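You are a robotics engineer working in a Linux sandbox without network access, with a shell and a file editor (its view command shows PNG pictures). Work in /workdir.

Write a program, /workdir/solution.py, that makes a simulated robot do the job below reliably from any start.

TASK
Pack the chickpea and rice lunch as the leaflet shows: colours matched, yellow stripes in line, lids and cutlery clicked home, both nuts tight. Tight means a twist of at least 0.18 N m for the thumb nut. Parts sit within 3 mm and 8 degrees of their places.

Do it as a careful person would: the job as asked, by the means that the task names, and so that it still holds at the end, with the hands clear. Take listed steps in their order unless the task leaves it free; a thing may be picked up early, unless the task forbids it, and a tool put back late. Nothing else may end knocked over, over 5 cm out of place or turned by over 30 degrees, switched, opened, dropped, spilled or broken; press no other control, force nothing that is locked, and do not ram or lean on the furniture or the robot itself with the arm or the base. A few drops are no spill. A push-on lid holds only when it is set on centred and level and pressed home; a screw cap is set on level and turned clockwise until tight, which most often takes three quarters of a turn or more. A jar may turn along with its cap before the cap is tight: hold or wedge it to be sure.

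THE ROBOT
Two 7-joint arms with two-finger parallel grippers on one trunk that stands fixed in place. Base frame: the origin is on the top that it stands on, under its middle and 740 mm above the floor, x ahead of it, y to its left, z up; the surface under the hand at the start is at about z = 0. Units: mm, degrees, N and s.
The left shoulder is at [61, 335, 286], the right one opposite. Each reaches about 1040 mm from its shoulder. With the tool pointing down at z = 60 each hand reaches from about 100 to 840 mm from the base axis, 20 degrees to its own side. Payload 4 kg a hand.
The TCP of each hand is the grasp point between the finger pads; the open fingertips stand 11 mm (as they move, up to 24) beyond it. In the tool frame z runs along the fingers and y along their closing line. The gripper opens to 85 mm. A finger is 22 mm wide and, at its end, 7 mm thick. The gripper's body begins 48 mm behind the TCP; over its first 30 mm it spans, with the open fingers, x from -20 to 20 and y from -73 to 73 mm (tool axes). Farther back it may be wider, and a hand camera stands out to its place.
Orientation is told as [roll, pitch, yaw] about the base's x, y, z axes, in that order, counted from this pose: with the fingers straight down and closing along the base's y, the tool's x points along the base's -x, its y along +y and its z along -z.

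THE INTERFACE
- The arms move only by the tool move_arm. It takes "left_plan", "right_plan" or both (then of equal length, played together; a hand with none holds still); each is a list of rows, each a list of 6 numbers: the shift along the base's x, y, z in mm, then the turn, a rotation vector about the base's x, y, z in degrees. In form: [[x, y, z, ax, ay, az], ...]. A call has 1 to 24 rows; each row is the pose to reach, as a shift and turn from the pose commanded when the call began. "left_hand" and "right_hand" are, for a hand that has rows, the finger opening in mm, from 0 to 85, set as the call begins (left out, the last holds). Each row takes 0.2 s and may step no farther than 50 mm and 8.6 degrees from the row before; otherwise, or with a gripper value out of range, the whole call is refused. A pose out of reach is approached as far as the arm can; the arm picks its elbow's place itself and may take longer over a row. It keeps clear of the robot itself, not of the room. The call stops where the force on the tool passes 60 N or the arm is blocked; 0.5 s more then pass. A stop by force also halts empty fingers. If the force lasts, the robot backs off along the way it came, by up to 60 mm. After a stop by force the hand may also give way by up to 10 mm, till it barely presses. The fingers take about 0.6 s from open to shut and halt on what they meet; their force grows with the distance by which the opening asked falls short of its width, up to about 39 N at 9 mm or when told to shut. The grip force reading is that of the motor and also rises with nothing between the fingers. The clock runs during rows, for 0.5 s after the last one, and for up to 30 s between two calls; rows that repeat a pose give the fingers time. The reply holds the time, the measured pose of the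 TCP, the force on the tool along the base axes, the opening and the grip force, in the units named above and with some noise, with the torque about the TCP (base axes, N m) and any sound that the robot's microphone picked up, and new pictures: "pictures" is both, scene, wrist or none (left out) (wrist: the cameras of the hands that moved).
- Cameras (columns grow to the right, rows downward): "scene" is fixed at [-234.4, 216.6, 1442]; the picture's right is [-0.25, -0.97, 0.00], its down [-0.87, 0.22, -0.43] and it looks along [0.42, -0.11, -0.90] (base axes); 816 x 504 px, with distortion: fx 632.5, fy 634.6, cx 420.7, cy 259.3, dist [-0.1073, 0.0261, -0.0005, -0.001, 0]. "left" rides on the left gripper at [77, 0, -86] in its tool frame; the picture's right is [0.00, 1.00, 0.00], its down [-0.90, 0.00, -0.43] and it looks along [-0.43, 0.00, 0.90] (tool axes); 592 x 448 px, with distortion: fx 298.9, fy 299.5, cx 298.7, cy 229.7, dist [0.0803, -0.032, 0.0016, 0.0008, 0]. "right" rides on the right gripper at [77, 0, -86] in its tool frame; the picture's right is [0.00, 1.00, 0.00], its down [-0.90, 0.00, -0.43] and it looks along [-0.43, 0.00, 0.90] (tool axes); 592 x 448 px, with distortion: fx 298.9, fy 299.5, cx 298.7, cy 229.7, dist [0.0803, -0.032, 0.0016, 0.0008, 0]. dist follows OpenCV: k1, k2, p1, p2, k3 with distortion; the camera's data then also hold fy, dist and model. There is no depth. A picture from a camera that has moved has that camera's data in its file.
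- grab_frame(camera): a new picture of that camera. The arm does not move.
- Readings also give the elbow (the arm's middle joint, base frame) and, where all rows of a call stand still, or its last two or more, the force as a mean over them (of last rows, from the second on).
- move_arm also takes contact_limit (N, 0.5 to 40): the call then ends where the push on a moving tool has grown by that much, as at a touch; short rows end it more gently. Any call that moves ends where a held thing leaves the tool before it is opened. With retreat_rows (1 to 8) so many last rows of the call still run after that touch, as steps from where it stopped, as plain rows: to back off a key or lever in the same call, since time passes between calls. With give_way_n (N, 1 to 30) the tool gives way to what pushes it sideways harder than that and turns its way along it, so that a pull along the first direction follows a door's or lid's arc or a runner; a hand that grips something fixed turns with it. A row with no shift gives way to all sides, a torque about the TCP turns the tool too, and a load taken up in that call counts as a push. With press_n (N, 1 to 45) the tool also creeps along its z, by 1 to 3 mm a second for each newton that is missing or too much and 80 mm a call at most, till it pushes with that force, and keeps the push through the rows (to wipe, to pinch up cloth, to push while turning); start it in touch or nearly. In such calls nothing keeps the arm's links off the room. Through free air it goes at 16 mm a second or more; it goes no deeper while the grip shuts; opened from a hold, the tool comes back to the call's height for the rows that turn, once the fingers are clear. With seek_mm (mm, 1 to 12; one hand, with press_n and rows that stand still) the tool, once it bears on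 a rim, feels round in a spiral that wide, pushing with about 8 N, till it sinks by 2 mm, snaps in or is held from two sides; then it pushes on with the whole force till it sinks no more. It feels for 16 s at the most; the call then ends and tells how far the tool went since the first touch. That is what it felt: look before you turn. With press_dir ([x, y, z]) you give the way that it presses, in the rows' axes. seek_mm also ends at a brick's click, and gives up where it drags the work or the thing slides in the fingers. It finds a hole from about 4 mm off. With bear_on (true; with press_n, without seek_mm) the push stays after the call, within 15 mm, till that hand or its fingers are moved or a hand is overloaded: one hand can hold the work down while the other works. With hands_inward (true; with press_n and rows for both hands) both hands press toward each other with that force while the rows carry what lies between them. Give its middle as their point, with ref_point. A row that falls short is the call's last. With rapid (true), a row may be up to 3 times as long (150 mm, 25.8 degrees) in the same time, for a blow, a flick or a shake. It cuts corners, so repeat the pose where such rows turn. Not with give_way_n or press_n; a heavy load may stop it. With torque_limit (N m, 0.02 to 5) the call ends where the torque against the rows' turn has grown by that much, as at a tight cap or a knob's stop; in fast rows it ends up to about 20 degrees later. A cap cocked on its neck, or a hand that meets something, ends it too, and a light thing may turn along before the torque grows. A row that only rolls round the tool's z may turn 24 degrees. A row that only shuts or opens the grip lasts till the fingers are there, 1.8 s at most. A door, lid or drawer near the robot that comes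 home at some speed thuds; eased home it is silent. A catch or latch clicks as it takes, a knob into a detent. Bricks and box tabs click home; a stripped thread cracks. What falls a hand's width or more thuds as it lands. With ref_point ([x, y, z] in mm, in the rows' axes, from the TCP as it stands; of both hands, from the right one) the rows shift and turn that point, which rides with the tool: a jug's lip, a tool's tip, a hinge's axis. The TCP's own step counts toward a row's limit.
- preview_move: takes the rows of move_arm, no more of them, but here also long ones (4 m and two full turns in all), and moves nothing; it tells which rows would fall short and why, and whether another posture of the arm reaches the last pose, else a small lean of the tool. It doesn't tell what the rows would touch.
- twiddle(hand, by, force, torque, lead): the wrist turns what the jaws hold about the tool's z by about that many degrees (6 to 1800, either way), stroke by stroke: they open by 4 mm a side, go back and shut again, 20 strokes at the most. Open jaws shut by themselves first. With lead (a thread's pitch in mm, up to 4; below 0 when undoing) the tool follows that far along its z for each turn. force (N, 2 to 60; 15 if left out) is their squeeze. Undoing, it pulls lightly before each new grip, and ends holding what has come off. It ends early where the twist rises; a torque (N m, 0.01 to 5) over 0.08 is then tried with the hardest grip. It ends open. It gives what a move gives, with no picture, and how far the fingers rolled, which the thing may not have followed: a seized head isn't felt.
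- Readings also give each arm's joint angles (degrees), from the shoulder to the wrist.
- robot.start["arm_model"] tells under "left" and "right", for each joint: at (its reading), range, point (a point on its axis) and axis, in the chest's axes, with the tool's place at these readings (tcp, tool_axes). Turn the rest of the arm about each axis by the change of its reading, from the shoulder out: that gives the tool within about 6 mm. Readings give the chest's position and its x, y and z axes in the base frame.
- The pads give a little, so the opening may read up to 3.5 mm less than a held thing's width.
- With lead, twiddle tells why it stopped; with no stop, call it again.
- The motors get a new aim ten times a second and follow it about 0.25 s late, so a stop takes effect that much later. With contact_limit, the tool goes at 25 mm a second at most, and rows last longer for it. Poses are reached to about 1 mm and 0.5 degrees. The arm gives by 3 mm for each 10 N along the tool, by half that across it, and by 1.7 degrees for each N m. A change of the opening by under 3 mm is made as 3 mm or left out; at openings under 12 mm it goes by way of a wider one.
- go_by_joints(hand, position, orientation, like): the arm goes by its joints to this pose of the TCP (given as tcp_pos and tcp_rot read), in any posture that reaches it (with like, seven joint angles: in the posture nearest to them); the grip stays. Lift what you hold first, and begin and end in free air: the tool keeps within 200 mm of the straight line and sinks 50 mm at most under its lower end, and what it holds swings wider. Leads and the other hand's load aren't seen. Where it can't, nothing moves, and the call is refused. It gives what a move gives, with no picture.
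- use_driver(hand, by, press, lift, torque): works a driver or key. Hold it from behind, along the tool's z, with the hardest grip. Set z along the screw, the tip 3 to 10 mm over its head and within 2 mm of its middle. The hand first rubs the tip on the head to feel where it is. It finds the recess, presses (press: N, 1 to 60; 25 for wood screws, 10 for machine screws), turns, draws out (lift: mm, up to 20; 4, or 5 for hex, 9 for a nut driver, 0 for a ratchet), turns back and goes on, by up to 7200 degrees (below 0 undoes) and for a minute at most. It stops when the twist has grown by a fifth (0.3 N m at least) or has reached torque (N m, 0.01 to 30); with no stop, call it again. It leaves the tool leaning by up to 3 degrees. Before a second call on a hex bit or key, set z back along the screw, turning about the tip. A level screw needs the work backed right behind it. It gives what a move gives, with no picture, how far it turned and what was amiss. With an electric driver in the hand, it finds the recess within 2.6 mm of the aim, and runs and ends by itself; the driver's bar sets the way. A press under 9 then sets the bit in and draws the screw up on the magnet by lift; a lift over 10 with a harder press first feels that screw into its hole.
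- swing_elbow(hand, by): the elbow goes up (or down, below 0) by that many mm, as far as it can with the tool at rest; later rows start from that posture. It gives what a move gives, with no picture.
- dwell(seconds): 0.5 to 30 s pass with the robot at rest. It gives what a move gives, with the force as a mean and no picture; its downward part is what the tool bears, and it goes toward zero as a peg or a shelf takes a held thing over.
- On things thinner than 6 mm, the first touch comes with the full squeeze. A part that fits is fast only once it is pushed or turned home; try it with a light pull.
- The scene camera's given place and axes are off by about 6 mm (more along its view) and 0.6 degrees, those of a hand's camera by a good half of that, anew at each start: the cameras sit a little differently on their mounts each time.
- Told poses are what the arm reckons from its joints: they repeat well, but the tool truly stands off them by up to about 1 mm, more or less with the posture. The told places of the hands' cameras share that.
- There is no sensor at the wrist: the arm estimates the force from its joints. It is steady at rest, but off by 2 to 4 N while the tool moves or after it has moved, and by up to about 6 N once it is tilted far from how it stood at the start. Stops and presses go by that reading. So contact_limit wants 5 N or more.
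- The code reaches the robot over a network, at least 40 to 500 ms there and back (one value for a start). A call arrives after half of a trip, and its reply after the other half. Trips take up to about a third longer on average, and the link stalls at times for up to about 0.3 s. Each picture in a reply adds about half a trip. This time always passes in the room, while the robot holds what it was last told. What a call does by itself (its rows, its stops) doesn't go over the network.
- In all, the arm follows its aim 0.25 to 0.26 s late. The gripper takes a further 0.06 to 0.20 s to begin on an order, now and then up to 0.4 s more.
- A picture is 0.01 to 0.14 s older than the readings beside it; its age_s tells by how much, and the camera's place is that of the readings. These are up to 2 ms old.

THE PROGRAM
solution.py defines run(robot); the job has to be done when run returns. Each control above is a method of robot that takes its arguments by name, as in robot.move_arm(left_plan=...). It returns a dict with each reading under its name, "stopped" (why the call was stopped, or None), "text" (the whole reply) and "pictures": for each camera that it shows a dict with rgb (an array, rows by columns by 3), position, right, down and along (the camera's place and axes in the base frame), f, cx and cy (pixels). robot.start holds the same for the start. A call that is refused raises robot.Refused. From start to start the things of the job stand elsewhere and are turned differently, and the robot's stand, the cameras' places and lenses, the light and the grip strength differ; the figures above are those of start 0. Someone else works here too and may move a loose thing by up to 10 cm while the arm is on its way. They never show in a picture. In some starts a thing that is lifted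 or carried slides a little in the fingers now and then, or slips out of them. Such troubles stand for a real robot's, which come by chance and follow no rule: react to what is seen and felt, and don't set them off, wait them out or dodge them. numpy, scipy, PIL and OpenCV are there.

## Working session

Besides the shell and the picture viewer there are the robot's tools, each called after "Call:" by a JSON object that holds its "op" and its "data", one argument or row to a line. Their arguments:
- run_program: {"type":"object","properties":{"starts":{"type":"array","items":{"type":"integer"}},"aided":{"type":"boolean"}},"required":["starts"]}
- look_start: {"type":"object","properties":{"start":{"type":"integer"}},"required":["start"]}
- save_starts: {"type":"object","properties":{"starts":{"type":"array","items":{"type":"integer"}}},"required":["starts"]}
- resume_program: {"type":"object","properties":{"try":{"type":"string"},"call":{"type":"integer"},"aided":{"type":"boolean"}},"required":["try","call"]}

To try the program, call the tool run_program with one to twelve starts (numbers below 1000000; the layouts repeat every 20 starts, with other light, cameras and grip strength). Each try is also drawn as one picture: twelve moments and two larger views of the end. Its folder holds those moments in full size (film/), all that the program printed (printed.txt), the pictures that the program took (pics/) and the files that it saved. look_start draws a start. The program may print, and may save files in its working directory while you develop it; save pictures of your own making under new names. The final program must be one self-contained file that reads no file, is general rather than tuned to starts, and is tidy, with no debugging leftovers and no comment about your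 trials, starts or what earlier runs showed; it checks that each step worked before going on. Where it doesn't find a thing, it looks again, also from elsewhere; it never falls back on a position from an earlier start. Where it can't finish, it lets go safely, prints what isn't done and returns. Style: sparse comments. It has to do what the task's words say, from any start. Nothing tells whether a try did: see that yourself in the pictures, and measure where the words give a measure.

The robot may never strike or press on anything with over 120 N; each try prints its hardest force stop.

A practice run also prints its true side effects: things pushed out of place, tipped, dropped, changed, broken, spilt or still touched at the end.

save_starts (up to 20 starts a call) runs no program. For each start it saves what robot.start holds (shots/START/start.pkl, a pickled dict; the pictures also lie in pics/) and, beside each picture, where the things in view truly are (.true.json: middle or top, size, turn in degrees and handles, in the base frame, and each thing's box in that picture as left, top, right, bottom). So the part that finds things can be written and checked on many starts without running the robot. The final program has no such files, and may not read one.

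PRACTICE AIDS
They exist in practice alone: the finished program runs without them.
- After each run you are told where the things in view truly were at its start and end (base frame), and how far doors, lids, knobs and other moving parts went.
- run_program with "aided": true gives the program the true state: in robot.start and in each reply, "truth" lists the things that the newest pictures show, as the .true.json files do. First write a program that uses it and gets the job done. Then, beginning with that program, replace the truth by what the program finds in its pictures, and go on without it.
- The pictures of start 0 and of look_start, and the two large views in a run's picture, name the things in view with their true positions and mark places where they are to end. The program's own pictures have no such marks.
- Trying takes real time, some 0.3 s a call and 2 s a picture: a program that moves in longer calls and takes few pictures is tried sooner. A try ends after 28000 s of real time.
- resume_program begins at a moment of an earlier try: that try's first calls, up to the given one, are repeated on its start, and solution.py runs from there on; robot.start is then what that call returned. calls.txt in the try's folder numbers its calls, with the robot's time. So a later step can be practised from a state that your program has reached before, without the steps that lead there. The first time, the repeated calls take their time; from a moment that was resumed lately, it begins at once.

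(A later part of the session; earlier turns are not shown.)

```bash
cd /workdir && cat src/look.py src/plan.py src/parts.py
```

```text
# ---------------------------------------------------------------- getting about and looking

SURVEY = {'left': [(330, 580), (540, 450), (300, 350), (300, 120), (540, 200)],
          'right': [(300, -260), (540, -180), (520, 50), (300, -40)]}
SEATED = (0.8, 0.8, 0.01, 0.01, 0.01, 0.7)


class Looker(Scene):
    """Keeps the scene true to the pictures. One hand works at a time; the other is parked."""

    def __init__(self, robot):
        super().__init__()
        self.robot = robot
        self.hands = [Hand(robot, 'left'), Hand(robot, 'right')]
        self.busy = None
        self.surveys = 0

    def travel(self, hand, goal, opening=None, look=False):
        """Goes to the goal over everything that stands in the way."""
        if self.busy not in (None, hand):
            self.travel(self.busy, self.busy.park)
        self.busy = hand
        hand.raise_elbow()
        path = hand.route(goal, lambda pose: self.passes(hand, pose))
        if not hand.reaches(path):
            raise Trouble(f'the {hand.side} arm cannot get there')
        return hand.follow(path, opening, look)

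    def viewpoint(self, hand, pose, up, back=0.0):
        """The nearest pose above the given one that is within reach and clear of things."""
        polar = hand.polar(raised(pose, up) @ shift(x=-back))
        polar[3] = np.clip(polar[3], 20, 340)
        changes = sorted(((out, rise) for out in (0, -30, 30, -60, 60, -90) for rise in range(0, 200, 12)),
                         key=lambda c: 2 * abs(c[0]) + c[1])
        for out, rise in changes:
            pose = hand.from_polar(polar + (out, 0, rise, 0, 0, 0, 0))
            if self.passes(hand, pose):
                return pose
        raise Trouble('there is no room to look from')

    def look_round(self, hand, pose, stations):
        """Views of a spot from several rolls of the hand and heights."""
        bearing = hand.polar(levelled(pose) @ DOWN)[1]
        return [self.travel(hand, self.viewpoint(hand, tool(*pose[:2, 3], 0, bearing + roll), height), 85, look=True)
                for roll, height in stations]

    def nearest(self, pose):
        """The hand that looks at the spot most easily."""
        return min(self.hands, key=lambda h: abs(np.hypot(*(pose[:2, 3] - h.shoulder[:2])) - 440) + 120 * (h is not self.busy))

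    def survey(self):
        """Views of the whole table, each time from other places."""
        dx, dy, swing = ((0, 0, 0), (-45, 60, 30), (30, -60, -30))[self.surveys % 3]
        self.surveys += 1
        return [self.travel(hand, hand.from_polar(hand.polar(tool(x + dx, y + dy, 330, (90 + swing) * hand.sign))), 85, look=True)
                for hand in self.hands for x, y in SURVEY[hand.side]]

    def take_stock(self):
        for hand in self.hands[::-1]:
            hand.unwind()
            hand.follow(hand.route(hand.park, lambda pose: self.passes(hand, pose)), 85)
        views = self.survey()
        self.ground = Ground(Chart(views))
        self.fixtures += self.ground.leaflet
        self.gather(self.ground.chart)
        while any(p.pose is None for p in self.parts) and self.surveys < 3:
            views += self.survey()
            self.gather(Chart(views))
        for hand, part in ((self.hands[1], self.cover), (self.hands[0], self.deep)):
            if not any(self.calibrate(hand, part) for _ in range(3)):
                raise Trouble(f'the {hand.side} camera gave no clear views of the {part.name}')
        self.review(views, [p for p in self.standing() if p not in (self.deep, self.cover)])

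    def gather(self, chart):
        """Searches for the missing parts on the table, the big ones first."""
        for group in (self.parts[:3], self.parts[3:], self.parts):
            search(chart, [p for p in group if p.pose is None], self.standing(), self.ground.behind)

    def review(self, views, parts):
        """Measures those of the parts that the views show, and forgets those that are gone."""
        for part in parts:
            obstacles = self.obstacles(part, part.pose)
            best = best_views(views, part, part.pose, obstacles)
            if shown(best[0], part, part.pose, obstacles) > 0.7:
                pose, support = fit(part, best, part.pose, FLAT if part.colour == 'teal' else FREE, (3, 1.5), obstacles)
                part.pose = pose
                if support < 0.3:
                    note('gone', part.name, pose, support)
                    part.lose(pose)

    def calibrate(self, hand, part):
        """Finds how the camera truly sits on the hand, from views of a part all round."""
        if part.pose is None:
            self.locate(part)
        views = self.look_round(hand, part.pose, ((320, 196), (230, 136), (140, 196), (50, 136)))
        guess, obstacles = levelled(part.pose, MAT), self.obstacles(part, part.pose)

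        def pose(x):
            hand.mount[:] = x[6:]
            return guess @ twist(x[:3], x[3:6])

        x, support, _ = align(lambda x: [Sighting(v, part, pose(x), obstacles) for v in views],
                              lambda x: [inv(inv(pose(x)) @ v.pose) for v in views],
                              (8, 8, 0.01, 0.02, 0.02, 3, 4, 4, 4, 0.5, 0.5, 0.5), (8, 5, 3, 1.5, 1, 1))
        part.pose = pose(x)
        note('mount', hand.side, x, support, part.pose)
        if support < 0.5:
            hand.mount[:] = 0
            part.lose(guess)
        return support >= 0.5

    def locate(self, part):
        """Looks for a part round the place where it was last, then in and on the box, then all over the table."""
        views = []
        if part.last is not None:
            views = self.look_round(self.nearest(part.last), part.last, ((110, 270), (250, 270)))
            self.pick_out(part, views)
        if part.pose is None:
            self.pick_out(part, views + self.survey())
        note('located', part.name, part.pose)
        if part.pose is None:
            raise Trouble(f'the {part.name} is nowhere to be seen')

    def pick_out(self, part, views):
        chart = Chart(views)
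        self.review(views, [p for p in self.loose() if p.pose is not None])
        self.gather(chart)
        if part.pose is None and self.deep.pose is not None:
            tier = max((p for p in self.packed if p.colour == 'teal'), key=lambda p: p.pose[2, 3])
            levels = {round(p.pose[2, 3] + (FLOOR if p.kind in ('deep', 'shallow') else p.height))
                      for p in self.packed if p.pose[2, 3] >= tier.pose[2, 3]}
            levels |= {round(self.seats(part)[0].pose[2, 3])}
            search(chart, [part], self.packed, ~chart.footprint(self.deep, self.deep.pose, 25), levels)

    def measure(self, part, views, obstacles):
        """The pose of a loose part: flat on the mat or the table if that suits the views, else leaning."""
        free, support = fit(part, views, part.pose, FREE, (6, 3, 1.5, 1), obstacles)
        level = MAT if free[2, 3] > MAT / 2 else 0
        flat, flat_support = fit(part, views, levelled(free, level), FLAT, (2, 1), obstacles)
        note('measure', part.name, free, support, flat, flat_support)
        lies_flat = flat_support > support - 0.04 and tilt_of(free) < 4 and abs(free[2, 3] - level) < 4
        return (flat, flat_support) if lies_flat else (free, support)

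    def move_box(self, pose):
        change = pose @ inv(self.deep.pose)
        for part in self.packed:
            part.pose = change @ part.pose

    def measure_box(self, views):
        """Fits everything that is packed so far as one body; tells whether it is still there."""
        near = [(p.solids[0], p.pose) for p in self.loose() if p.pose is not None and distance(p.pose, self.deep.pose) < 250]
        pose, support = fit(Assembly(self.packed), views, levelled(self.deep.pose, MAT), (3, 3, 0.01, 0.01, 0.01, 2),
                            (4, 2, 1), near)
        note('box', pose, inv(self.deep.pose) @ pose, support)
        if support > 0.3:
            self.move_box(pose)
        return support > 0.3

    def measure_seat(self, views, seat):
        """Fits just the shape that guides the load into its seat."""
        others = [(s, p.pose) for p in self.packed if p is not seat.guide for s in p.solids if s.colour != 'steel']
        pose, support = fit(seat.guide, views, seat.host.pose, SEATED, (2, 1, 1), others)
        note('guide', seat.guide.name, inv(seat.host.pose) @ pose, support)
        if support > 0.4:
            seat.host.pose = pose

    def find_box(self):
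        """Looks for the box after it has been moved."""
        hand = self.nearest(self.deep.pose)
        views = self.look_round(hand, self.deep.pose, ((110, 330), (250, 330)))
        chart, box = Chart(views), Assembly(self.packed)
        guesses = [guess @ turn(z=180 * (guess[:3, 0] @ self.deep.pose[:3, 0] < 0))
                   for _, guess in chart.candidates(self.deep, self.ground.behind)]
        pose, support = max((fit(box, views, guess, FLAT, (10, 6, 3, 1.5)) for guess in [self.deep.pose] + guesses),
                            key=lambda result: result[1])
        note('find box', pose, support)
        if support < 0.3:
            raise Trouble('the box is nowhere to be seen')
        self.move_box(levelled(pose, MAT))
# ---------------------------------------------------------------- grips and free room

# kind: width between the pads, height of the fingertips, spots (x, y), headings of the hand
GRIPS = {'tub': (52.0, 27.0, [(0, y) for y in (0, 10, -10, 21, -21)], (90, -90)),
         'lid': (57.3, 2.0, [(0, y) for y in (0, 10, -10, 21, -21)], (90, -90)),
         'shallow': (2.8, 20.0, [(x, y) for x in (0, 20, -20) for y in (56.8, -56.8)], (0, 180)),
         'cover': (12.2, 20.0, [(0, 0)], (0, 180)),
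         'pot': (38.0, 12.0, [(0, 0)], range(0, 360, 15)),
         'cap': (43.6, 2.0, [(0, 0)], range(0, 360, 15)),
         'nut': (26.9, 3.0, [(0, 0)], range(0, 360, 15)),
         'fork': (14.2, 1.8, [(-23, 0)], (0, 180)),
         'spoon': (14.2, 1.8, [(-23, 0)], (0, 180))}


def grips(part):
    """Poses of the tool in the part's frame, each with its cost."""
    width, height, spots, headings = GRIPS[part.kind]
    for pitch in (0, 10, -10, 20, -20, 30, -30, 40, -40):
        lift = 11 * np.sin(np.radians(abs(pitch))) * (height < 10)
        for x, y in spots:
            off = np.hypot(x - spots[0][0], abs(y) - abs(spots[0][1]))
            for yaw in headings:
                yield abs(pitch) / 10 + off / 20, tool(x, y, height + lift, yaw, pitch) @ shift(z=-fingertip(width))


@lru_cache(None)
def hand_skin(gap):
    return np.vstack([solid.skin(12) for solid in gripper(gap)])


class Seat:
    """A place on a packed part. The entry is the height over it at which a load first meets the guide."""

    def __init__(self, host, at, entry, guide=None):
        self.host, self.at, self.entry, self.guide = host, at, entry, guide or host

    @property
    def pose(self):
        return self.host.pose @ self.at


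class Scene:
    """Where everything is thought to be."""

    def __init__(self):
        self.parts = kit()
        self.deep, self.shallow, self.cover = self.parts[:3]
        self.rods = Part('rods', 'steel')
        self.ground = None
        self.fixtures = [(Solid(oval(104), 0, 345), shift(60, y)) for y in (-332, 332)]
        self.packed = [self.deep]

    def seats(self, part):
        """The places that the leaflet allows for the part."""
        kind, colour = part.kind, part.colour
        if kind == 'tub':
            bases = [(self.deep, shift(FRAMES[colour], 0, FLOOR), 6)]
        elif kind == 'pot':
            bases = [(self.shallow, shift(*RINGS[colour], FLOOR), 6)]
        elif kind in ('lid', 'cap'):
            host = next(p for p in self.packed if p.colour == colour and p.kind == {'lid': 'tub', 'cap': 'pot'}[kind])
            bases = [(host, shift(z=host.height - 8), 8)]
        elif kind in ('fork', 'spoon'):
            bases = [(self.cover, shift(0, CLIPS[colour], PLATE), 8.5)]
        else:
            z = {'shallow': DEEP, 'cover': DEEP + SHALLOW, 'nut': DEEP + SHALLOW + EAR}[kind]
            spots = [shift(x, 0, z) for x in ((-ROD, ROD) if kind == 'nut' else (0,))]
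            bases = [(self.deep, at, ROD_TOP - z, self.rods) for at in spots
                     if not any(p.kind == kind and distance(p.pose, self.deep.pose @ at) < 50 for p in self.packed)]
        turns = {0: range(0, 360, 15), 180: (0, 180), 360: (0,)}[part.period]
        return [Seat(host, at @ turn(z=yaw), *rest) for host, at, *rest in bases for yaw in turns]

    def loose(self):
        return [p for p in self.parts if p not in self.packed]

    def standing(self, but=None):
        return [p for p in self.parts if p.pose is not None and p is not but]

    def obstacles(self, but=None, near=None, reach=200.0):
        return [(s, p.pose) for p in self.standing(but) if near is None or distance(p.pose, near) < reach + p.radius
                for s in p.solids if s.radius > 12]

    def room(self, pose, gap, but=None):
        """The hand's least distance from the things and the leaflet."""
        least = 50.0
        points = [apply(p.pose, p.skin) for p in self.standing(but) if distance(p.pose, pose) < 260 + p.radius]
        if points:
            points = apply(inv(pose), np.vstack(points))
            for solid in gripper(round(gap)):
                near = points[np.linalg.norm(points - solid.middle, axis=1) < solid.radius + least]
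                least = min(least, solid.clearance(np.eye(4), near).min(initial=least))
        for solid, at in self.fixtures:
            least = min(least, solid.clearance(at, apply(pose, hand_skin(round(gap)))).min())
        return least

    def headroom(self, pose, gap):
        """The hand's height over the mat or the table."""
        points = apply(pose, hand_skin(round(gap)))
        return (points[:, 2] - self.ground.level(points)).min()

    def passes(self, hand, pose, margin=18.0):
        """Whether the hand and its load keep this far above the things and off the leaflet."""
        if self.ground is None:
            return pose[2, 3] > 320
        points = apply(pose, hand_skin(round(GRIPS[hand.load.kind][0] if hand.load else 85))[::3])
        if hand.load:
            points = np.vstack([points, apply(pose @ hand.hold, hand.load.skin[::3])])
        if points[:, 2].min() < 62:
            return False
        for part in self.standing(hand.load):
            low = points[points[:, 2] < part.pose[2, 3] + part.skin[:, 2].max() + margin]
            local = apply(inv(part.pose), low)[:, :2]
            if (np.abs(local) < np.abs(part.skin[:, :2]).max(0) + margin).all(1).any():
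                return False
        return all(s.clearance(at, points).min() > 10 for s, at in self.fixtures)
# ---------------------------------------------------------------- the parts (origin: middle of the underside)

MAT = 6.0
ROD, ROD_TOP = 106.0, 128.0
DEEP, SHALLOW, FLOOR, PLATE, EAR = 62.0, 44.0, 4.0, 5.0, 8.0
FRAMES = {'white': -42.0, 'red': 42.0}
RINGS = {'orange': (45.0, 26.0), 'blue': (-45.0, 26.0), 'yellow': (45.0, -26.0), 'green': (-45.0, -26.0)}
CLIPS = {'black': 36.0, 'white': -36.0}
CONTENTS = {'red tub': ('red', 'orange'), 'white tub': ('grain',), 'orange pot': ('orange', 'red'),
            'blue pot': ('blue', 'cream'), 'yellow pot': ('yellow', 'cream')}


def shapes(kind, colour):
    body = rounded(186, 116, 7)
    ends = [shift(-ROD), shift(ROD)]

    def ears(height):
        return [Solid(oval(size), 0, height, 'teal', at, hole=size < 10) for size in (21.4, 7.7) for at in ends]

    if kind == 'rods':
        return [Solid(oval(5.4), 114, ROD_TOP - 0.3, 'steel', at) for at in ends]
    if kind == 'deep':
        return ([Solid(body, 0, DEEP, 'teal', wall=2.4, floor=FLOOR)]
                + [Solid(rounded(61, 106, 1), FLOOR, 10, c, shift(x), wall=3.4) for c, x in FRAMES.items()]
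                + [Solid(rounded(25, 24.5, 6), 0, 10, 'teal', at) for at in ends]
                + [Solid(oval(5.4), 10, 114, None, at) for at in ends] + shapes('rods', 'steel'))
    if kind == 'shallow':
        return ([Solid(body, 0, SHALLOW, 'teal', wall=2.4, floor=FLOOR)] + ears(9.5)
                + [Solid(oval(45.4), FLOOR, 10, c, shift(*at), wall=2.8) for c, at in RINGS.items()])
    if kind == 'cover':
        return ([Solid(body, 0, PLATE - 0.3, 'teal')] + ears(EAR)
                + [block(-44.4, 44.4, -6, 6, 26, 35, 'teal', 2), block(-43, -33, -6, 6, 5, 26), block(33, 43, -6, 6, 5, 26)]
                + [block(-12, 12, -58.4, -49, 5.2, 5.6, 'yellow')]
                + [block(x - 5, x + 5, y + dy - 1.3, y + dy + 1.3, PLATE, 13.5, c)
                   for c, y in CLIPS.items() for x in (-55, 8) for dy in (-9, 9)])
    if kind == 'tub':
        return [Solid(rounded(52, 98, 4), 0, 46, colour, wall=1.4, floor=38)]
    if kind == 'lid':
        return [Solid(rounded(57.3, 103.3, 1), 0, 12, colour)]
    if kind == 'pot':
        return [Solid(oval(38), 0, 30, colour, wall=1.2, floor=25)]
    if kind == 'cap':
        return [Solid(oval(42.6), 0, 12, colour)]
    if kind == 'nut':
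        at = np.eye(4)
        return [Solid(oval(size), 4.5, 15.7, colour, at, hole=size < 10) for size in (26.5, 6.7)] + [Solid(oval(14), 0, 4.5)]
    if kind == 'spoon':
        return [block(-65, 24, -7, 7, 0, 10, colour, 2), Solid(oval(43, 29), 5, 9, colour, shift(43.5))]
    return [block(-65, 22, -6.7, 6.7, 0, 10, colour, 2),
            Solid([(20, -6), (34, -11.5), (65, -11.5), (65, 11.5), (34, 11.5), (20, 6)], 2, 5, colour)]


class Part:
    def __init__(self, kind, colour):
        self.kind, self.colour = kind, colour
        self.name = kind if colour == 'teal' or kind in ('nut', 'fork', 'spoon') else f'{colour} {kind}'
        self.solids = shapes(kind, colour)
        self.height = self.solids[0].high
        self.period = {'tub': 180, 'lid': 180, 'pot': 0, 'cap': 0, 'nut': 0}.get(kind, 360)
        self.looks = CONTENTS.get(self.name, (colour,))
        self.skin = np.vstack([s.skin() for s in self.solids if not s.hole])
        self.radius = np.linalg.norm(self.skin[:, :2], axis=1).max()
        self.pose = self.last = None

    def lose(self, pose):
        self.pose, self.last = None, pose


class Assembly:
    """Parts that stand together, in the frame of the first."""

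    def __init__(self, parts):
        self.colour, self.looks, self.height = parts[0].colour, parts[0].looks, parts[0].height
        self.solids = []
        for part in parts:
            frames = {id(s.at): inv(parts[0].pose) @ part.pose @ s.at for s in part.solids}
            for solid in part.solids:
                self.solids.append(copy.copy(solid))
                self.solids[-1].at = frames[id(solid.at)]
                self.solids[-1].middle = apply(inv(parts[0].pose) @ part.pose, solid.middle)


def kit():
    return ([Part(kind, 'teal') for kind in ('deep', 'shallow', 'cover')]
            + [Part(kind, colour) for kind in ('lid', 'tub') for colour in FRAMES]
            + [Part(kind, colour) for kind in ('cap', 'pot') for colour in RINGS]
            + [Part('spoon', 'white'), Part('fork', 'black'), Part('nut', 'black'), Part('nut', 'black')])
```

```bash
cd /workdir && for s in 21 23 24; do echo "#### $s"; grep -n -E "^nut|twiddle|step|tighten|^free|^shut|TROUBLE|stroke|turned|^\[" runs/017_start$s/log.txt | tail -48 | cut -c1-230; done
```

```text
#### 21
63:TROUBLE the red tub slipped out of the fingers
237:TROUBLE the green pot does not go into its place
262:TROUBLE the green pot does not go into its place
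485:  stroke 24.90 [1.2, 2.4, 0.4] [0.32, -0.16, -0.06] [471.4 266.9 149.4 y-49.8 t0.2] [56.2, 48.3, 81.4, 107.8, -51.0, 71.7, -88.3]
487:    turned [-1.0, 2.9, 2.3] [-0.11, -0.11, 0.31] [471.5 266.5 148.8 y30.5 t0.2]
489:TROUBLE the right arm cannot get there
518:  stroke 5.60 [3.3, -1.4, 1.3] [0.14, 0.47, -0.14] [470.9 54.4 148.5 y3.5 t0.1] [15.3, 57.2, -63.2, 73.2, 50.2, 78.1, 107.3]
519:TROUBLE the nut has come off its rod
555:  stroke 25.20 [3.5, 1.0, 0.9] [0.38, 0.38, -0.02] [472.1 53.8 149.4 y3.5 t0.3] [17.0, 54.1, -56.1, 73.1, 43.9, 74.7, 111.3]
556:    turned [1.9, 3.4, 0.6] [0.17, 0.23, 0.03] [471.6 54.2 149.7 y83.0 t0.3]
557:  stroke 26.00 [-0.2, 2.5, 2.9] [0.05, -0.12, -0.13] [471.4 53.6 148.9 y3.3 t0.1] [14.7, 58.0, -64.8, 73.1, 51.3, 78.9, 106.7]
558:    turned [3.2, 2.7, 3.1] [0.01, 0.48, 0.01] [471.7 53.0 149.4 y83.3 t0.2]
559:  stroke 26.90 [2.9, 1.2, 2.5] [0.34, 0.49, -0.01] [471.8 53.5 148.6 y3.3 t0.2] [15.9, 55.6, -59.8, 73.3, 47.2, 76.2, 109.0]
560:    turned [2.5, 2.2, 3.1] [0.35, 0.34, 0.1] [472.0 53.6 149.6 y83.0 t0.1]
561:  stroke 26.90 [3.3, 2.2, 3.0] [0.11, 0.5, -0.09] [470.5 53.3 149.0 y3.6 t0.2] [14.1, 58.8, -66.8, 73.4, 52.9, 79.7, 105.9]
562:    turned [1.4, 1.2, 2.6] [-0.01, 0.19, 0.04] [470.8 52.9 149.5 y83.4 t0.4]
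563:  stroke 26.30 [2.3, 2.3, 2.6] [0.01, 0.22, -0.01] [471.0 53.3 149.3 y3.3 t0.2] [15.8, 55.6, -60.0, 73.5, 47.2, 76.1, 108.9]
564:    turned [3.8, 1.6, 1.8] [-0.15, 0.43, -0.05] [471.1 53.2 149.3 y83.1 t0.2]
567:nut [471.1 53.8 126.0 y-0.0 t0.0] [471.4 54.0 117.5 y-0.0 t0.0] 0.60
568:['stopped', 'text', 't', 'chest position', 'chest axes', 'fingers rolled', 'strokes', 'pictures']
569:  twiddle 400.00 None [471.5 54.0 149.4 y-176.7 t0.1] [41.4, 42.0, -2.7, 74.4, 2.0, 63.6, -40.9] [0.24, 0.44, -0.03]
570:['stopped', 'text', 't', 'chest position', 'chest axes', 'fingers rolled', 'strokes', 'pictures']
571:  twiddle 400.00 None [471.5 53.6 148.4 y-176.6 t0.1] [38.3, 42.5, -8.6, 74.2, 6.4, 63.9, -44.0] [0.2, 0.37, -0.03]
572:['stopped', 'text', 't', 'chest position', 'chest axes', 'fingers rolled', 'strokes', 'pictures']
573:  twiddle 400.00 None [470.8 54.0 148.9 y-176.6 t0.3] [38.4, 42.4, -8.8, 74.4, 6.9, 63.7, -44.6] [0.2, 0.14, -0.06]
574:['stopped', 'text', 't', 'chest position', 'chest axes', 'fingers rolled', 'strokes', 'pictures']
575:  twiddle 400.00 None [470.7 53.2 149.6 y-176.9 t0.8] [38.0, 41.9, -8.7, 75.4, 6.2, 62.6, -44.2] [0.19, 0.28, -0.07]
576:['stopped', 'text', 't', 'chest position', 'chest axes', 'fingers rolled', 'strokes', 'pictures']
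577:  twiddle 400.00 None [471.3 53.8 148.6 y-176.3 t0.1] [38.4, 42.4, -8.6, 74.4, 6.6, 63.6, -44.0] [0.18, 0.51, -0.04]
578:['stopped', 'text', 't', 'chest position', 'chest axes', 'fingers rolled', 'strokes', 'pictures']
579:  twiddle 400.00 None [471.4 53.9 148.7 y-176.7 t0.3] [38.5, 42.5, -8.5, 74.1, 6.8, 63.9, -44.6] [0.07, 0.43, -0.02]
580:['stopped', 'text', 't', 'chest position', 'chest axes', 'fingers rolled', 'strokes', 'pictures']
581:  twiddle 400.00 None [471.6 53.5 148.4 y-176.6 t0.1] [38.2, 42.5, -8.6, 74.2, 6.4, 63.8, -44.0] [0.15, 0.53, -0.1]
582:['stopped', 'text', 't', 'chest position', 'chest axes', 'fingers rolled', 'strokes', 'pictures']
583:  twiddle 400.00 None [470.9 54.1 149.5 y-176.7 t0.2] [38.6, 42.5, -8.3, 74.0, 6.3, 64.2, -44.2] [0.02, 0.38, -0.11]
584:['stopped', 'text', 't', 'chest position', 'chest axes', 'fingers rolled', 'strokes', 'pictures']
585:  twiddle 400.00 None [470.7 53.8 148.9 y-176.6 t0.1] [38.4, 42.4, -8.5, 74.5, 6.4, 63.6, -44.1] [0.22, 0.33, -0.08]
#### 23
361:  stroke 24.80 [2.2, -1.5, 0.8] [0.39, -0.25, -0.09] [475.0 54.1 149.3 y-74.3 t0.6] [71.6, 50.5, 70.9, 91.8, -49.5, 73.7, -98.3]
362:    turned [0.5, -5.4, 0.8] [0.43, 0.09, 0.02] [473.7 53.4 148.2 y5.7 t0.1]
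363:  stroke 26.50 [2.8, -1.3, 1.4] [0.31, -0.14, -0.06] [474.3 53.7 149.1 y-74.4 t0.3] [73.0, 54.5, 77.2, 91.5, -54.4, 78.7, -94.8]
364:    turned [0.5, -2.6, 0.3] [0.1, -0.04, 0.07] [473.4 53.5 148.1 y5.6 t0.1]
365:  stroke 26.50 [0.1, -1.6, -0.1] [0.32, -0.23, 0.01] [473.6 54.5 149.3 y-74.2 t0.2] [72.7, 53.3, 75.5, 91.7, -52.8, 77.3, -96.0]
366:    turned [0.3, -5.9, 0.9] [0.42, 0.05, 0.08] [474.0 53.7 148.4 y5.5 t0.3]
367:  stroke 26.90 [3.2, -0.6, 1.1] [0.15, -0.05, 0.03] [474.8 54.5 149.2 y-74.1 t0.2] [72.1, 52.2, 73.4, 91.3, -51.3, 75.9, -97.2]
368:    turned [-2.2, -3.5, 1.2] [0.19, -0.37, -0.06] [473.4 53.3 148.3 y5.6 t0.1]
369:  stroke 26.90 [3.5, -0.9, 1.4] [0.29, 0.07, 0.09] [474.0 54.1 149.1 y-74.2 t0.2] [73.7, 56.2, 79.8, 91.6, -56.0, 80.4, -93.8]
370:    turned [-0.3, -4.7, 1.2] [0.12, -0.1, 0.06] [474.1 53.3 148.5 y5.5 t0.2]
399:  stroke 24.80 [1.1, -0.1, 2.4] [0.25, -0.16, 0.14] [474.0 266.5 149.4 y-49.5 t0.1] [56.4, 50.9, 84.0, 107.1, -53.0, 74.7, -87.0]
400:    turned [-2.1, -2.3, 0.9] [0.2, -0.08, -0.01] [473.8 266.3 148.5 y30.5 t0.3]
401:  stroke 26.00 [3.2, 0.3, 0.9] [0.35, 0.05, -0.11] [474.7 266.8 149.5 y-49.5 t0.3] [57.0, 54.4, 88.2, 107.2, -55.9, 78.4, -84.3]
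402:    turned [-0.2, 3.0, -0.5] [0.24, -0.29, 0.08] [474.7 267.0 147.9 y30.5 t0.2]
403:  stroke 26.50 [1.4, 0.9, 0.7] [0.32, -0.13, -0.01] [474.0 267.4 149.0 y-49.5 t0.0] [55.9, 49.4, 82.1, 107.2, -51.8, 73.0, -88.0]
404:    turned [-0.7, 1.2, 0.5] [0.34, -0.18, -0.01] [474.7 266.9 148.2 y30.3 t0.3]
405:  stroke 26.50 [0.7, 0.9, 2.0] [0.39, -0.28, -0.11] [474.4 266.3 148.7 y-49.5 t0.1] [56.8, 56.4, 90.4, 107.2, -57.6, 80.9, -82.7]
406:    turned [0.4, 1.8, 0.9] [0.21, -0.02, -0.05] [474.6 267.0 147.7 y30.5 t0.2]
407:  stroke 26.90 [2.2, 1.7, 2.5] [0.19, -0.13, 0.09] [474.3 266.5 148.8 y-49.6 t0.2] [56.7, 52.4, 85.9, 107.3, -54.5, 76.1, -85.6]
408:    turned [1.1, 0.7, 1.2] [0.17, -0.07, -0.07] [474.1 266.9 147.8 y30.4 t0.2]
411:nut [473.9 265.9 126.0 y-0.0 t0.0] [474.1 266.7 122.6 y-0.0 t0.0] 0.64
412:['stopped', 'text', 't', 'chest position', 'chest axes', 'fingers rolled', 'strokes', 'pictures']
413:  twiddle 400.00 None [472.5 267.5 147.7 y-49.1 t0.4] [-33.2, 46.1, -70.2, 104.6, 48.4, 65.8, 175.0] [0.58, -0.24, 0.02]
#### 24
64:TROUBLE the right arm did not get through
66:TROUBLE the right arm cannot get there
68:TROUBLE the right arm cannot get there
70:TROUBLE the right arm cannot get there
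359:  stroke 26.90 [1.1, -0.8, -0.3] [0.1, -0.04, 0.0] [465.8 44.6 148.9 y-75.9 t0.2] [74.6, 55.2, 78.3, 91.5, -54.9, 79.8, -94.2]
360:    turned [-1.8, -0.1, -2.8] [-0.14, -0.14, -0.12] [466.0 44.6 148.0 y4.3 t0.2]
361:  stroke 26.90 [1.5, -0.3, 0.2] [-0.06, 0.24, -0.07] [465.7 44.2 148.8 y-76.0 t0.1] [73.2, 51.1, 71.6, 91.5, -49.8, 74.8, -97.8]
362:    turned [0.4, 1.2, -3.8] [0.01, -0.28, -0.08] [465.0 44.5 147.9 y4.2 t0.2]
363:  stroke 25.40 [-1.8, -0.2, -0.1] [-0.11, 0.07, 0.0] [464.8 44.0 148.5 y-75.6 t0.1] [74.5, 53.8, 76.2, 91.7, -53.4, 78.0, -95.7]
364:    turned [-1.1, -1.1, -0.6] [-0.1, -0.38, -0.01] [466.2 44.6 147.4 y4.2 t0.3]
365:  stroke 26.10 [-2.0, 0.0, 0.1] [-0.17, -0.2, 0.1] [465.4 44.5 148.3 y-75.9 t0.3] [74.1, 53.8, 76.0, 91.5, -53.3, 78.1, -95.4]
366:    turned [-0.3, -1.7, -2.5] [0.2, 0.02, -0.05] [464.8 45.0 147.5 y4.3 t0.3]
367:  stroke 26.50 [-0.7, 0.5, 0.7] [-0.19, -0.14, -0.01] [465.3 44.1 148.5 y-75.9 t0.1] [73.0, 50.6, 70.7, 91.5, -49.1, 74.2, -98.5]
368:    turned [-0.8, -4.5, -0.7] [0.42, -0.1, 0.12] [466.3 44.6 147.6 y3.9 t0.2]
397:  stroke 25.00 [2.3, 1.3, -0.5] [0.12, -0.07, -0.04] [464.7 257.9 149.3 y-51.1 t0.1] [58.2, 48.5, 82.4, 108.7, -51.2, 72.0, -87.6]
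398:    turned [-0.3, 3.8, -0.2] [-0.08, -0.12, -0.07] [463.8 258.7 148.5 y29.0 t0.4]
399:  stroke 26.50 [0.2, -1.3, -0.4] [0.11, -0.09, -0.11] [464.0 257.1 148.6 y-50.9 t0.2] [59.1, 54.7, 89.4, 108.6, -56.1, 79.0, -83.2]
400:    turned [-0.6, 3.1, -0.4] [-0.06, -0.16, 0.12] [464.3 257.9 148.7 y28.9 t0.2]
401:  stroke 26.50 [-0.4, -0.4, -0.6] [0.21, -0.31, 0.09] [464.1 257.9 149.4 y-50.8 t0.2] [59.1, 53.1, 87.9, 108.8, -55.0, 77.1, -84.3]
402:    turned [-1.3, 4.2, 0.1] [-0.18, -0.24, 0.11] [464.8 258.5 148.1 y28.8 t0.2]
403:  stroke 26.50 [-0.9, -0.1, -0.4] [-0.04, -0.27, 0.11] [463.9 256.8 149.0 y-51.2 t0.2] [58.6, 49.2, 83.3, 108.9, -52.0, 72.7, -86.9]
404:    turned [-0.2, 1.9, -0.4] [0.13, -0.08, -0.04] [464.3 258.8 148.2 y29.2 t0.1]
405:  stroke 26.50 [1.3, 0.6, 0.5] [0.01, -0.04, -0.14] [464.3 257.4 148.8 y-51.2 t0.2] [58.9, 51.5, 86.0, 108.8, -53.8, 75.2, -85.1]
407:    turned [1.0, -0.8, -0.4] [0.36, 0.24, 0.08] [462.6 258.1 147.9 y-155.3 t0.5]
410:nut [464.0 258.3 126.0 y-0.0 t0.0] [464.1 258.6 122.1 y-0.0 t0.0] 0.72
411:['stopped', 'text', 't', 'chest position', 'chest axes', 'fingers rolled', 'strokes', 'pictures']
412:  twiddle 400.00 None [462.8 258.8 147.8 y-50.8 t0.2] [-32.8, 45.5, -70.8, 106.0, 48.1, 65.2, 175.0] [0.25, -0.24, -0.03]
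```

```bash
cd /workdir && tail -12 runs/017_start23/replies.txt | cut -c1-700; echo; sed -n 476,520p runs/017_start21/log.txt | cut -c1-230; cat runs/017_start21/printed.txt | tail
```

```text
left hand out of reach, approached as far as the arm can: row 1
right_tcp_pos: [90.5, -789.6, 380.3]
right_tcp_rot: [0.1, -0.1, 120.3]
right_force: [0.1, 0.8, 0.3]
right_moment: [-0.02, 0.0, 0.09]
right_finger_gap: 34.0
right_grip_force: 0.0
right_joint angles: [-63.2, 22.1, 37.4, 68.8, -13.1, 93.1, 38.1]
right_elbow: [127.1, -477.9, 674.1]
chest position: [0.0, 0.1, 285.7]
chest axes: [[1.0, 0.0, 0.0], [0.0, 1.0, 0.0], [0.0, 0.0, 1.0]]
540 preview_move {} => left hand would fall short: row 1, 2, 3, 4, 5, 6, 7, 8, 9, 10, 11, 12, 13, 14, 15, 16, 17, 18, 19, 20, 21, 22, 23, 24 (row 1: joint 6, 7 at its end (1 is at the shoulder); short by 12.0 mm and 0.0 degrees; another posture of the arm reaches the last pose)

  view 159 call 599 left [471.6 265.9 193.8 y-149.8 t0.2] (-0.11 -0.02 0.25) [18, 22, 13, 102, -6, 56, -33]
hold (-0.13 -0.02 0.00 0.00 0.00 -0.00) 0.83 (-0.30 -0.03 0.23 0.00 -0.54 0.01) 0.86
box [472.2 159.4 6.0 y-90.0 t0.0] [0.3 0.2 0.0 y-0.1 t0.0] 0.60
  view 160 call 601 left [472.4 266.1 169.5 y-149.8 t0.2] (-0.00 0.19 0.10) [18, 24, 12, 104, -6, 53, -33]
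hold (0.08 0.03 0.00 0.00 0.00 -0.01) 0.82 (-0.20 0.02 0.36 -0.00 -0.20 -0.00) 0.89
box [472.2 159.6 6.0 y-90.0 t0.0] [-0.1 0.0 -0.0 y-0.0 t0.0] 0.59
guide steel rods [-0.3 -0.2 0.0 y0.3 t0.0] 0.63
  hop 0 0 [0.1 -0.2 9.4 y-0.1 t0.2] [-1.7, 0.1, 1.2]
  down [0.0 0.4 5.6 y-0.1 t0.2] [-0.8, 2.6, 3.1]
  stroke 24.90 [1.2, 2.4, 0.4] [0.32, -0.16, -0.06] [471.4 266.9 149.4 y-49.8 t0.2] [56.2, 48.3, 81.4, 107.8, -51.0, 71.7, -88.3]
  call 610 move_arm stopped in row 13 (left hand): the torque grew by the amount asked; the commanded pose is now the measured one []
    turned [-1.0, 2.9, 2.3] [-0.11, -0.11, 0.31] [471.5 266.5 148.8 y30.5 t0.2]
===== nut 10.20 right [7.1 -4.1 29.3 y150.0 t20.0] False
TROUBLE the right arm cannot get there
===== nut 10.04 right [8.2 -0.0 29.3 y180.0 t20.0] False
  view 161 call 621 right [129.5 216.7 138.1 y-179.1 t5.1] (-0.30 -0.12 -0.41) [88, 40, 6, 82, 1, 56, -84]
  view 162 call 623 right [189.7 278.0 93.1 y-178.6 t5.2] (-0.13 -0.10 -0.05) [82, 51, 5, 67, 0, 59, -78]
measure nut [184.9 279.0 4.1 y0.5 t25.9] 0.81 [182.0 278.7 6.0 y2.4 t0.0] 0.35
  view 163 call 627 right [179.5 276.1 33.4 y166.9 t9.7] (0.20 0.44 -0.43) [86, 52, 9, 78, -3, 42, -92]
before [-0.7 0.5 -0.0 y0.0 t0.0] 0.69
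grip nut 26.90 34.70 [0.6, -1.3, 4.0]
  view 164 call 628 right [179.5 276.2 33.6 y166.9 t9.7] (0.20 0.54 -0.23) [86, 52, 9, 78, -3, 42, -92]
held (-0.67 -0.15 0.00 0.00 0.00 -0.06) 0.73 (-1.02 -0.01 1.20 0.00 1.19 -0.15) 0.83
put down nut [348.9 6.3 34.8 y-45.1 t20.0]
===== nut 0.28 right [0.0 0.0 27.0 y-0.0 t0.0] True
  view 165 call 639 right [316.0 23.0 142.7 y150.0 t0.3] (0.01 0.04 -0.14) [59, 28, 8, 103, -5, 49, -79]
  view 166 call 641 right [343.2 -27.5 92.9 y149.6 t0.2] (-0.14 -0.11 -0.05) [52, 31, 8, 110, -6, 39, -71]
measure nut [355.3 -0.2 6.9 y149.7 t0.5] 0.71 [355.2 0.1 6.0 y149.9 t0.0] 0.71
  view 167 call 645 right [355.8 0.6 32.7 y150.0 t0.2] (0.57 0.54 -0.28) [52, 40, 6, 107, -8, 34, -71]
before [0.6 -0.4 -0.0 y-0.1 t0.0] 0.74
grip nut 24.90 34.90 [1.3, 0.5, 3.2]
  view 168 call 646 right [356.0 0.6 32.8 y150.0 t0.2] (0.77 0.54 -0.18) [52, 40, 6, 107, -8, 34, -71]
held (-1.71 -0.13 -0.00 0.00 -0.00 0.01) 0.79 (0.72 -0.02 -0.95 0.00 0.07 0.01) 0.81
  view 169 call 649 right [475.2 52.7 193.1 y150.5 t0.2] (0.46 0.00 0.15) [47, 40, 9, 70, -6, 71, -68]
hold (-0.08 -0.03 -0.00 0.00 0.00 0.01) 0.81 (-0.10 -0.03 0.06 0.00 0.57 0.01) 0.84
box [472.6 160.5 6.0 y-90.3 t0.0] [-0.7 0.6 -0.0 y-0.5 t0.0] 0.58
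  view 170 call 651 right [474.0 53.3 168.6 y149.6 t0.2] (0.03 0.01 -0.10) [48, 41, 9, 73, -6, 67, -68]
hold (-2.03 0.09 -0.01 0.00 -0.00 -0.03) 0.68 (-0.37 0.09 -2.14 0.00 -0.13 -0.03) 0.87
box [472.5 160.7 6.0 y-90.2 t0.0] [-0.1 -0.1 0.0 y0.1 t0.0] 0.58
guide steel rods [0.2 -0.2 0.0 y-0.3 t0.0] 0.72
  hop 0 0 [0.4 0.2 9.3 y0.1 t0.2] [1.4, -0.5, 3.8]
  down [0.3 -0.1 9.3 y0.1 t0.2] [1.8, 0.4, 4.4]
  stroke 5.60 [3.3, -1.4, 1.3] [0.14, 0.47, -0.14] [470.9 54.4 148.5 y3.5 t0.1] [15.3, 57.2, -63.2, 73.2, 50.2, 78.1, 107.3]
TROUBLE the nut has come off its rod
  view 171 call 664 right [470.7 55.0 269.7 y153.5 t0.2] (-0.18 0.15 -0.15) [60, 39, 35, 62, -22, 85, -55]
Giving up: the nut did not get tight.
Not done: the spoon is not packed; the fork is not packed.
```

```bash
cd /workdir; ls runs/017_start21 runs/017_start21/film
```

```text
runs/017_start21:
calls.txt
film
film.png
log.txt
pics
printed.txt
replies.txt
solution.py
views.pkl

runs/017_start21/film:
00_0s.png
01_51s.png
02_105s.png
03_172s.png
04_269s.png
05_427s.png
06_590s.png
07_771s.png
08_951s.png
09_1178s.png
10_1451s.png
11_1788s.png
```

```bash
cd /workdir && sed -n 520,567p runs/017_start21/log.txt | cut -c1-200; grep -n -E "^(65[0-9]|66[0-3]) " runs/017_start21/replies.txt | cut -c1-260
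```

```text
  view 171 call 664 right [470.7 55.0 269.7 y153.5 t0.2] (-0.18 0.15 -0.15) [60, 39, 35, 62, -22, 85, -55]
  view 172 call 667 right [471.4 54.8 270.6 y-66.2 t0.2] (0.17 0.05 0.30) [45, 37, 4, 61, -2, 82, 72]
located nut [461.6 -93.3 0.8 y-0.2 t0.8]
===== nut 1.52 right [0.0 0.0 30.9 y120.0 t0.0] True
  view 173 call 670 right [439.1 -54.1 141.2 y120.0 t0.9] (0.00 -0.12 0.08) [66, 38, 48, 97, -31, 59, -68]
  view 174 call 672 right [467.4 -100.7 91.7 y119.6 t0.8] (-0.06 0.04 -0.11) [57, 42, 44, 100, -34, 52, -59]
measure nut [463.0 -92.5 4.2 y0.6 t0.4] 0.65 [463.2 -93.0 6.0 y0.6 t0.0] 0.63
  view 175 call 676 right [463.3 -93.0 33.2 y105.6 t0.0] (0.14 -0.00 0.23) [57, 48, 42, 103, -44, 47, -67]
before [0.1 -1.3 -0.0 y-0.0 t0.0] 0.39
grip nut 25.20 35.00 [1.0, -0.1, 3.1]
  view 176 call 677 right [463.3 -93.0 33.3 y105.6 t0.0] (0.14 -0.00 0.33) [57, 48, 42, 103, -44, 47, -67]
held (1.32 0.29 0.01 0.00 0.00 0.01) 0.39 (-2.62 -0.23 3.62 0.00 -0.12 -0.04) 0.60
  view 177 call 681 right [462.2 89.9 192.6 y104.5 t0.2] (-0.16 0.12 -0.36) [56, 43, 21, 66, -15, 74, -112]
hold (0.01 0.02 0.00 0.00 0.00 0.01) 0.41 (-0.22 -0.05 0.25 -0.00 -0.50 -0.01) 0.65
box [472.4 160.7 6.0 y-90.5 t0.0] [-0.2 0.2 0.0 y0.1 t0.0] 0.73
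  view 178 call 683 right [471.2 55.7 169.4 y104.5 t0.3] (-0.18 -0.15 0.05) [54, 41, 21, 74, -15, 68, -108]
hold (0.02 -0.01 0.01 0.00 0.00 0.01) 0.42 (-0.20 -0.05 0.19 -0.00 -0.46 -0.01) 0.65
box [472.5 160.8 6.0 y-90.4 t0.0] [-0.1 0.1 0.0 y0.1 t0.0] 0.68
guide steel rods [0.2 0.0 0.0 y0.0 t0.0] 0.80
  hop 0 0 [0.2 0.3 13.7 y-0.1 t0.2] [1.4, 2.0, 5.5]
  hop 1.20 0.00 [1.9 0.5 13.8 y-0.1 t0.2] [1.3, 1.2, 3.4]
  hop 0.60 1.04 [1.0 1.3 13.7 y-0.1 t0.2] [1.7, 4.0, 2.2]
  hop -0.60 1.04 [-0.1 1.2 13.7 y-0.1 t0.2] [1.4, 0.7, 4.5]
  hop -1.20 0.00 [-0.6 0.6 13.8 y-0.1 t0.2] [1.2, 0.8, 4.1]
  hop -0.60 -1.04 [-0.1 -0.4 13.7 y-0.1 t0.2] [2.4, 0.3, 4.0]
  hop 0.60 -1.04 [1.4 -0.5 13.5 y-0.1 t0.3] [0.5, -0.7, 8.9]
  hop 2.40 0.00 [3.1 -0.0 13.6 y-0.1 t0.2] [0.8, -1.2, 4.0]
  hop 1.94 1.41 [2.6 2.0 13.6 y-0.1 t0.2] [2.1, 0.2, 3.5]
  hop 0.74 2.28 [1.2 2.5 13.8 y-0.1 t0.2] [1.4, 1.2, 1.2]
  hop -0.74 2.28 [-0.2 2.2 13.7 y-0.1 t0.2] [0.6, 1.8, 2.3]
  hop -1.94 1.41 [-1.4 1.8 13.7 y-0.1 t0.2] [2.0, 0.8, 4.6]
  hop -2.40 0.00 [-2.0 0.5 13.6 y-0.1 t0.2] [2.7, 3.4, 3.9]
  hop -1.94 -1.41 [-1.8 -1.7 13.6 y-0.1 t0.2] [2.5, 1.5, 3.1]
  hop -0.74 -2.28 [-0.4 -2.3 8.8 y-0.1 t0.2] [3.3, -0.2, 3.0]
  down [-0.2 -2.2 -0.5 y-0.1 t0.2] [2.1, 1.5, 4.6]
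  stroke 25.20 [3.5, 1.0, 0.9] [0.38, 0.38, -0.02] [472.1 53.8 149.4 y3.5 t0.3] [17.0, 54.1, -56.1, 73.1, 43.9, 74.7, 111.3]
    turned [1.9, 3.4, 0.6] [0.17, 0.23, 0.03] [471.6 54.2 149.7 y83.0 t0.3]
  stroke 26.00 [-0.2, 2.5, 2.9] [0.05, -0.12, -0.13] [471.4 53.6 148.9 y3.3 t0.1] [14.7, 58.0, -64.8, 73.1, 51.3, 78.9, 106.7]
    turned [3.2, 2.7, 3.1] [0.01, 0.48, 0.01] [471.7 53.0 149.4 y83.3 t0.2]
  stroke 26.90 [2.9, 1.2, 2.5] [0.34, 0.49, -0.01] [471.8 53.5 148.6 y3.3 t0.2] [15.9, 55.6, -59.8, 73.3, 47.2, 76.2, 109.0]
    turned [2.5, 2.2, 3.1] [0.35, 0.34, 0.1] [472.0 53.6 149.6 y83.0 t0.1]
  stroke 26.90 [3.3, 2.2, 3.0] [0.11, 0.5, -0.09] [470.5 53.3 149.0 y3.6 t0.2] [14.1, 58.8, -66.8, 73.4, 52.9, 79.7, 105.9]
    turned [1.4, 1.2, 2.6] [-0.01, 0.19, 0.04] [470.8 52.9 149.5 y83.4 t0.4]
  stroke 26.30 [2.3, 2.3, 2.6] [0.01, 0.22, -0.01] [471.0 53.3 149.3 y3.3 t0.2] [15.8, 55.6, -60.0, 73.5, 47.2, 76.1, 108.9]
    turned [3.8, 1.6, 1.8] [-0.15, 0.43, -0.05] [471.1 53.2 149.3 y83.1 t0.2]
  view 179 call 746 right [463.7 46.0 204.0 y-136.8 t0.3] (-0.31 0.24 0.01) [35, 38, -15, 72, 10, 70, -7]
box [472.0 159.8 6.0 y-90.5 t0.0] [0.8 -0.5 0.0 y-0.1 t0.0] 0.51
nut [471.1 53.8 126.0 y-0.0 t0.0] [471.4 54.0 117.5 y-0.0 t0.0] 0.60
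10332:650 preview_move {} => every row is in reach
10333:651 move_arm {'pictures': 'wrist'} => t: 1248.5
10355:652 move_arm {} => t: 1250.0
10375:653 move_arm {'contact_limit': 6} => t: 1252.4
10395:654 move_arm {'contact_limit': 7} => t: 1254.0
10416:655 move_arm {'torque_limit': 0.3} => t: 1255.5
10436:656 move_arm {'right_hand': 35.9} => t: 1256.6
10458:657 move_arm {} => t: 1261.4
10478:658 move_arm {} => t: 1262.8
10498:659 move_arm {'right_hand': 0.0} => t: 1264.1
10520:660 move_arm {'right_hand': 40.9} => t: 1265.4
10542:661 swing_elbow {'hand': 'right', 'by': 78.69104281990991} => t: 1268.0
10561:662 preview_move {} => every row is in reach
10562:663 move_arm {'right_hand': 85.0} => t: 1273.8
```

```bash
cd /workdir && cat sv.py; python3 sv.py runs/017_start21 169,170,171,172 r 1
```

```text
from lib import *
import sys
V=runviews(sys.argv[1]); ids=[int(a) for a in sys.argv[2].split(',')]; mode=sys.argv[3] if len(sys.argv)>3 else 'o'
S=float(sys.argv[4]) if len(sys.argv)>4 else 1.5; box=[int(a) for a in sys.argv[5].split(',')] if len(sys.argv)>5 else [0,0,592,448]
ims=[overlay(V[i],S,box) if mode=='o' else cv2.resize(V[i].rgb.astype(np.uint8)[box[1]:box[3],box[0]:box[2]],None,fx=S,fy=S,interpolation=cv2.INTER_CUBIC) for i in ids]
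sheet(ims,'a',min(len(ims),max(1,int(1850/ims[0].shape[1]))),labels=ids)Traceback (most recent call last):
  File "/workdir/sv.py", line 3, in <module>
    V=runviews(sys.argv[1]); ids=[int(a) for a in sys.argv[2].split(',')]; mode=sys.argv[3] if len(sys.argv)>3 else 'o'
  File "/workdir/lib.py", line 49, in runviews
    for d in pickle.load(open(f'/workdir/runs/{run}/views.pkl','rb')):
                         ~~~~^^^^^^^^^^^^^^^^^^^^^^^^^^^^^^^^^^^^^^^
FileNotFoundError: [Errno 2] No such file or directory: '/workdir/runs/runs/017_start21/views.pkl'
```

```bash
cd /workdir && python3 sv.py 017_start21 170,171,176,178,179 r 1 && sed -n 10416,10521p runs/017_start21/replies.txt | grep -E "^6|right_(tcp|force|finger|grip|moment)|heard|stopped" | tr '\n' ' ' | sed 's/ 6[0-9][0-9] /\n&/g; s/right_//g' | cut -c1-330
```

```text
655 move_arm {'torque_limit': 0.3} => t: 1255.5 tcp_pos: [474.6, 52.7, 156.3] tcp_rot: [-0.2, 0.1, 93.2] force: [2.8, 0.1, 2.2] moment: [0.0, 0.52, 0.02] finger_gap: 24.9 grip_force: 34.8
 656 move_arm {'hand': 35.9} => t: 1256.6 tcp_pos: [474.6, 52.6, 156.0] tcp_rot: [-0.2, 0.1, 93.3] force: [2.7, 0.7, 2.4] moment: [-0.09, 0.45, -0.02] finger_gap: 35.6 grip_force: 0.1
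 657 move_arm {} => t: 1261.4 tcp_pos: [475.5, 52.6, 156.1] tcp_rot: [0.0, -0.2, 3.2] force: [3.0, 0.7, 1.8] moment: [-0.14, 0.49, -0.07] finger_gap: 35.6 grip_force: 0.2
 658 move_arm {} => t: 1262.8 tcp_pos: [470.9, 54.5, 148.5] tcp_rot: [-0.1, -0.2, 3.5] force: [3.4, -1.0, 1.1] moment: [0.19, 0.44, -0.14] finger_gap: 35.6 grip_force: 0.1
 659 move_arm {'hand': 0.0} => t: 1264.1 tcp_pos: [470.9, 54.4, 148.5] tcp_rot: [0.0, -0.1, 3.5] force: [3.3, -1.4, 1.3] moment: [0.14, 0.47, -0.14] finger_gap: 5.6 grip_force: 34.4
 660 move_arm {'hand': 40.9} => t: 1265.4 
```

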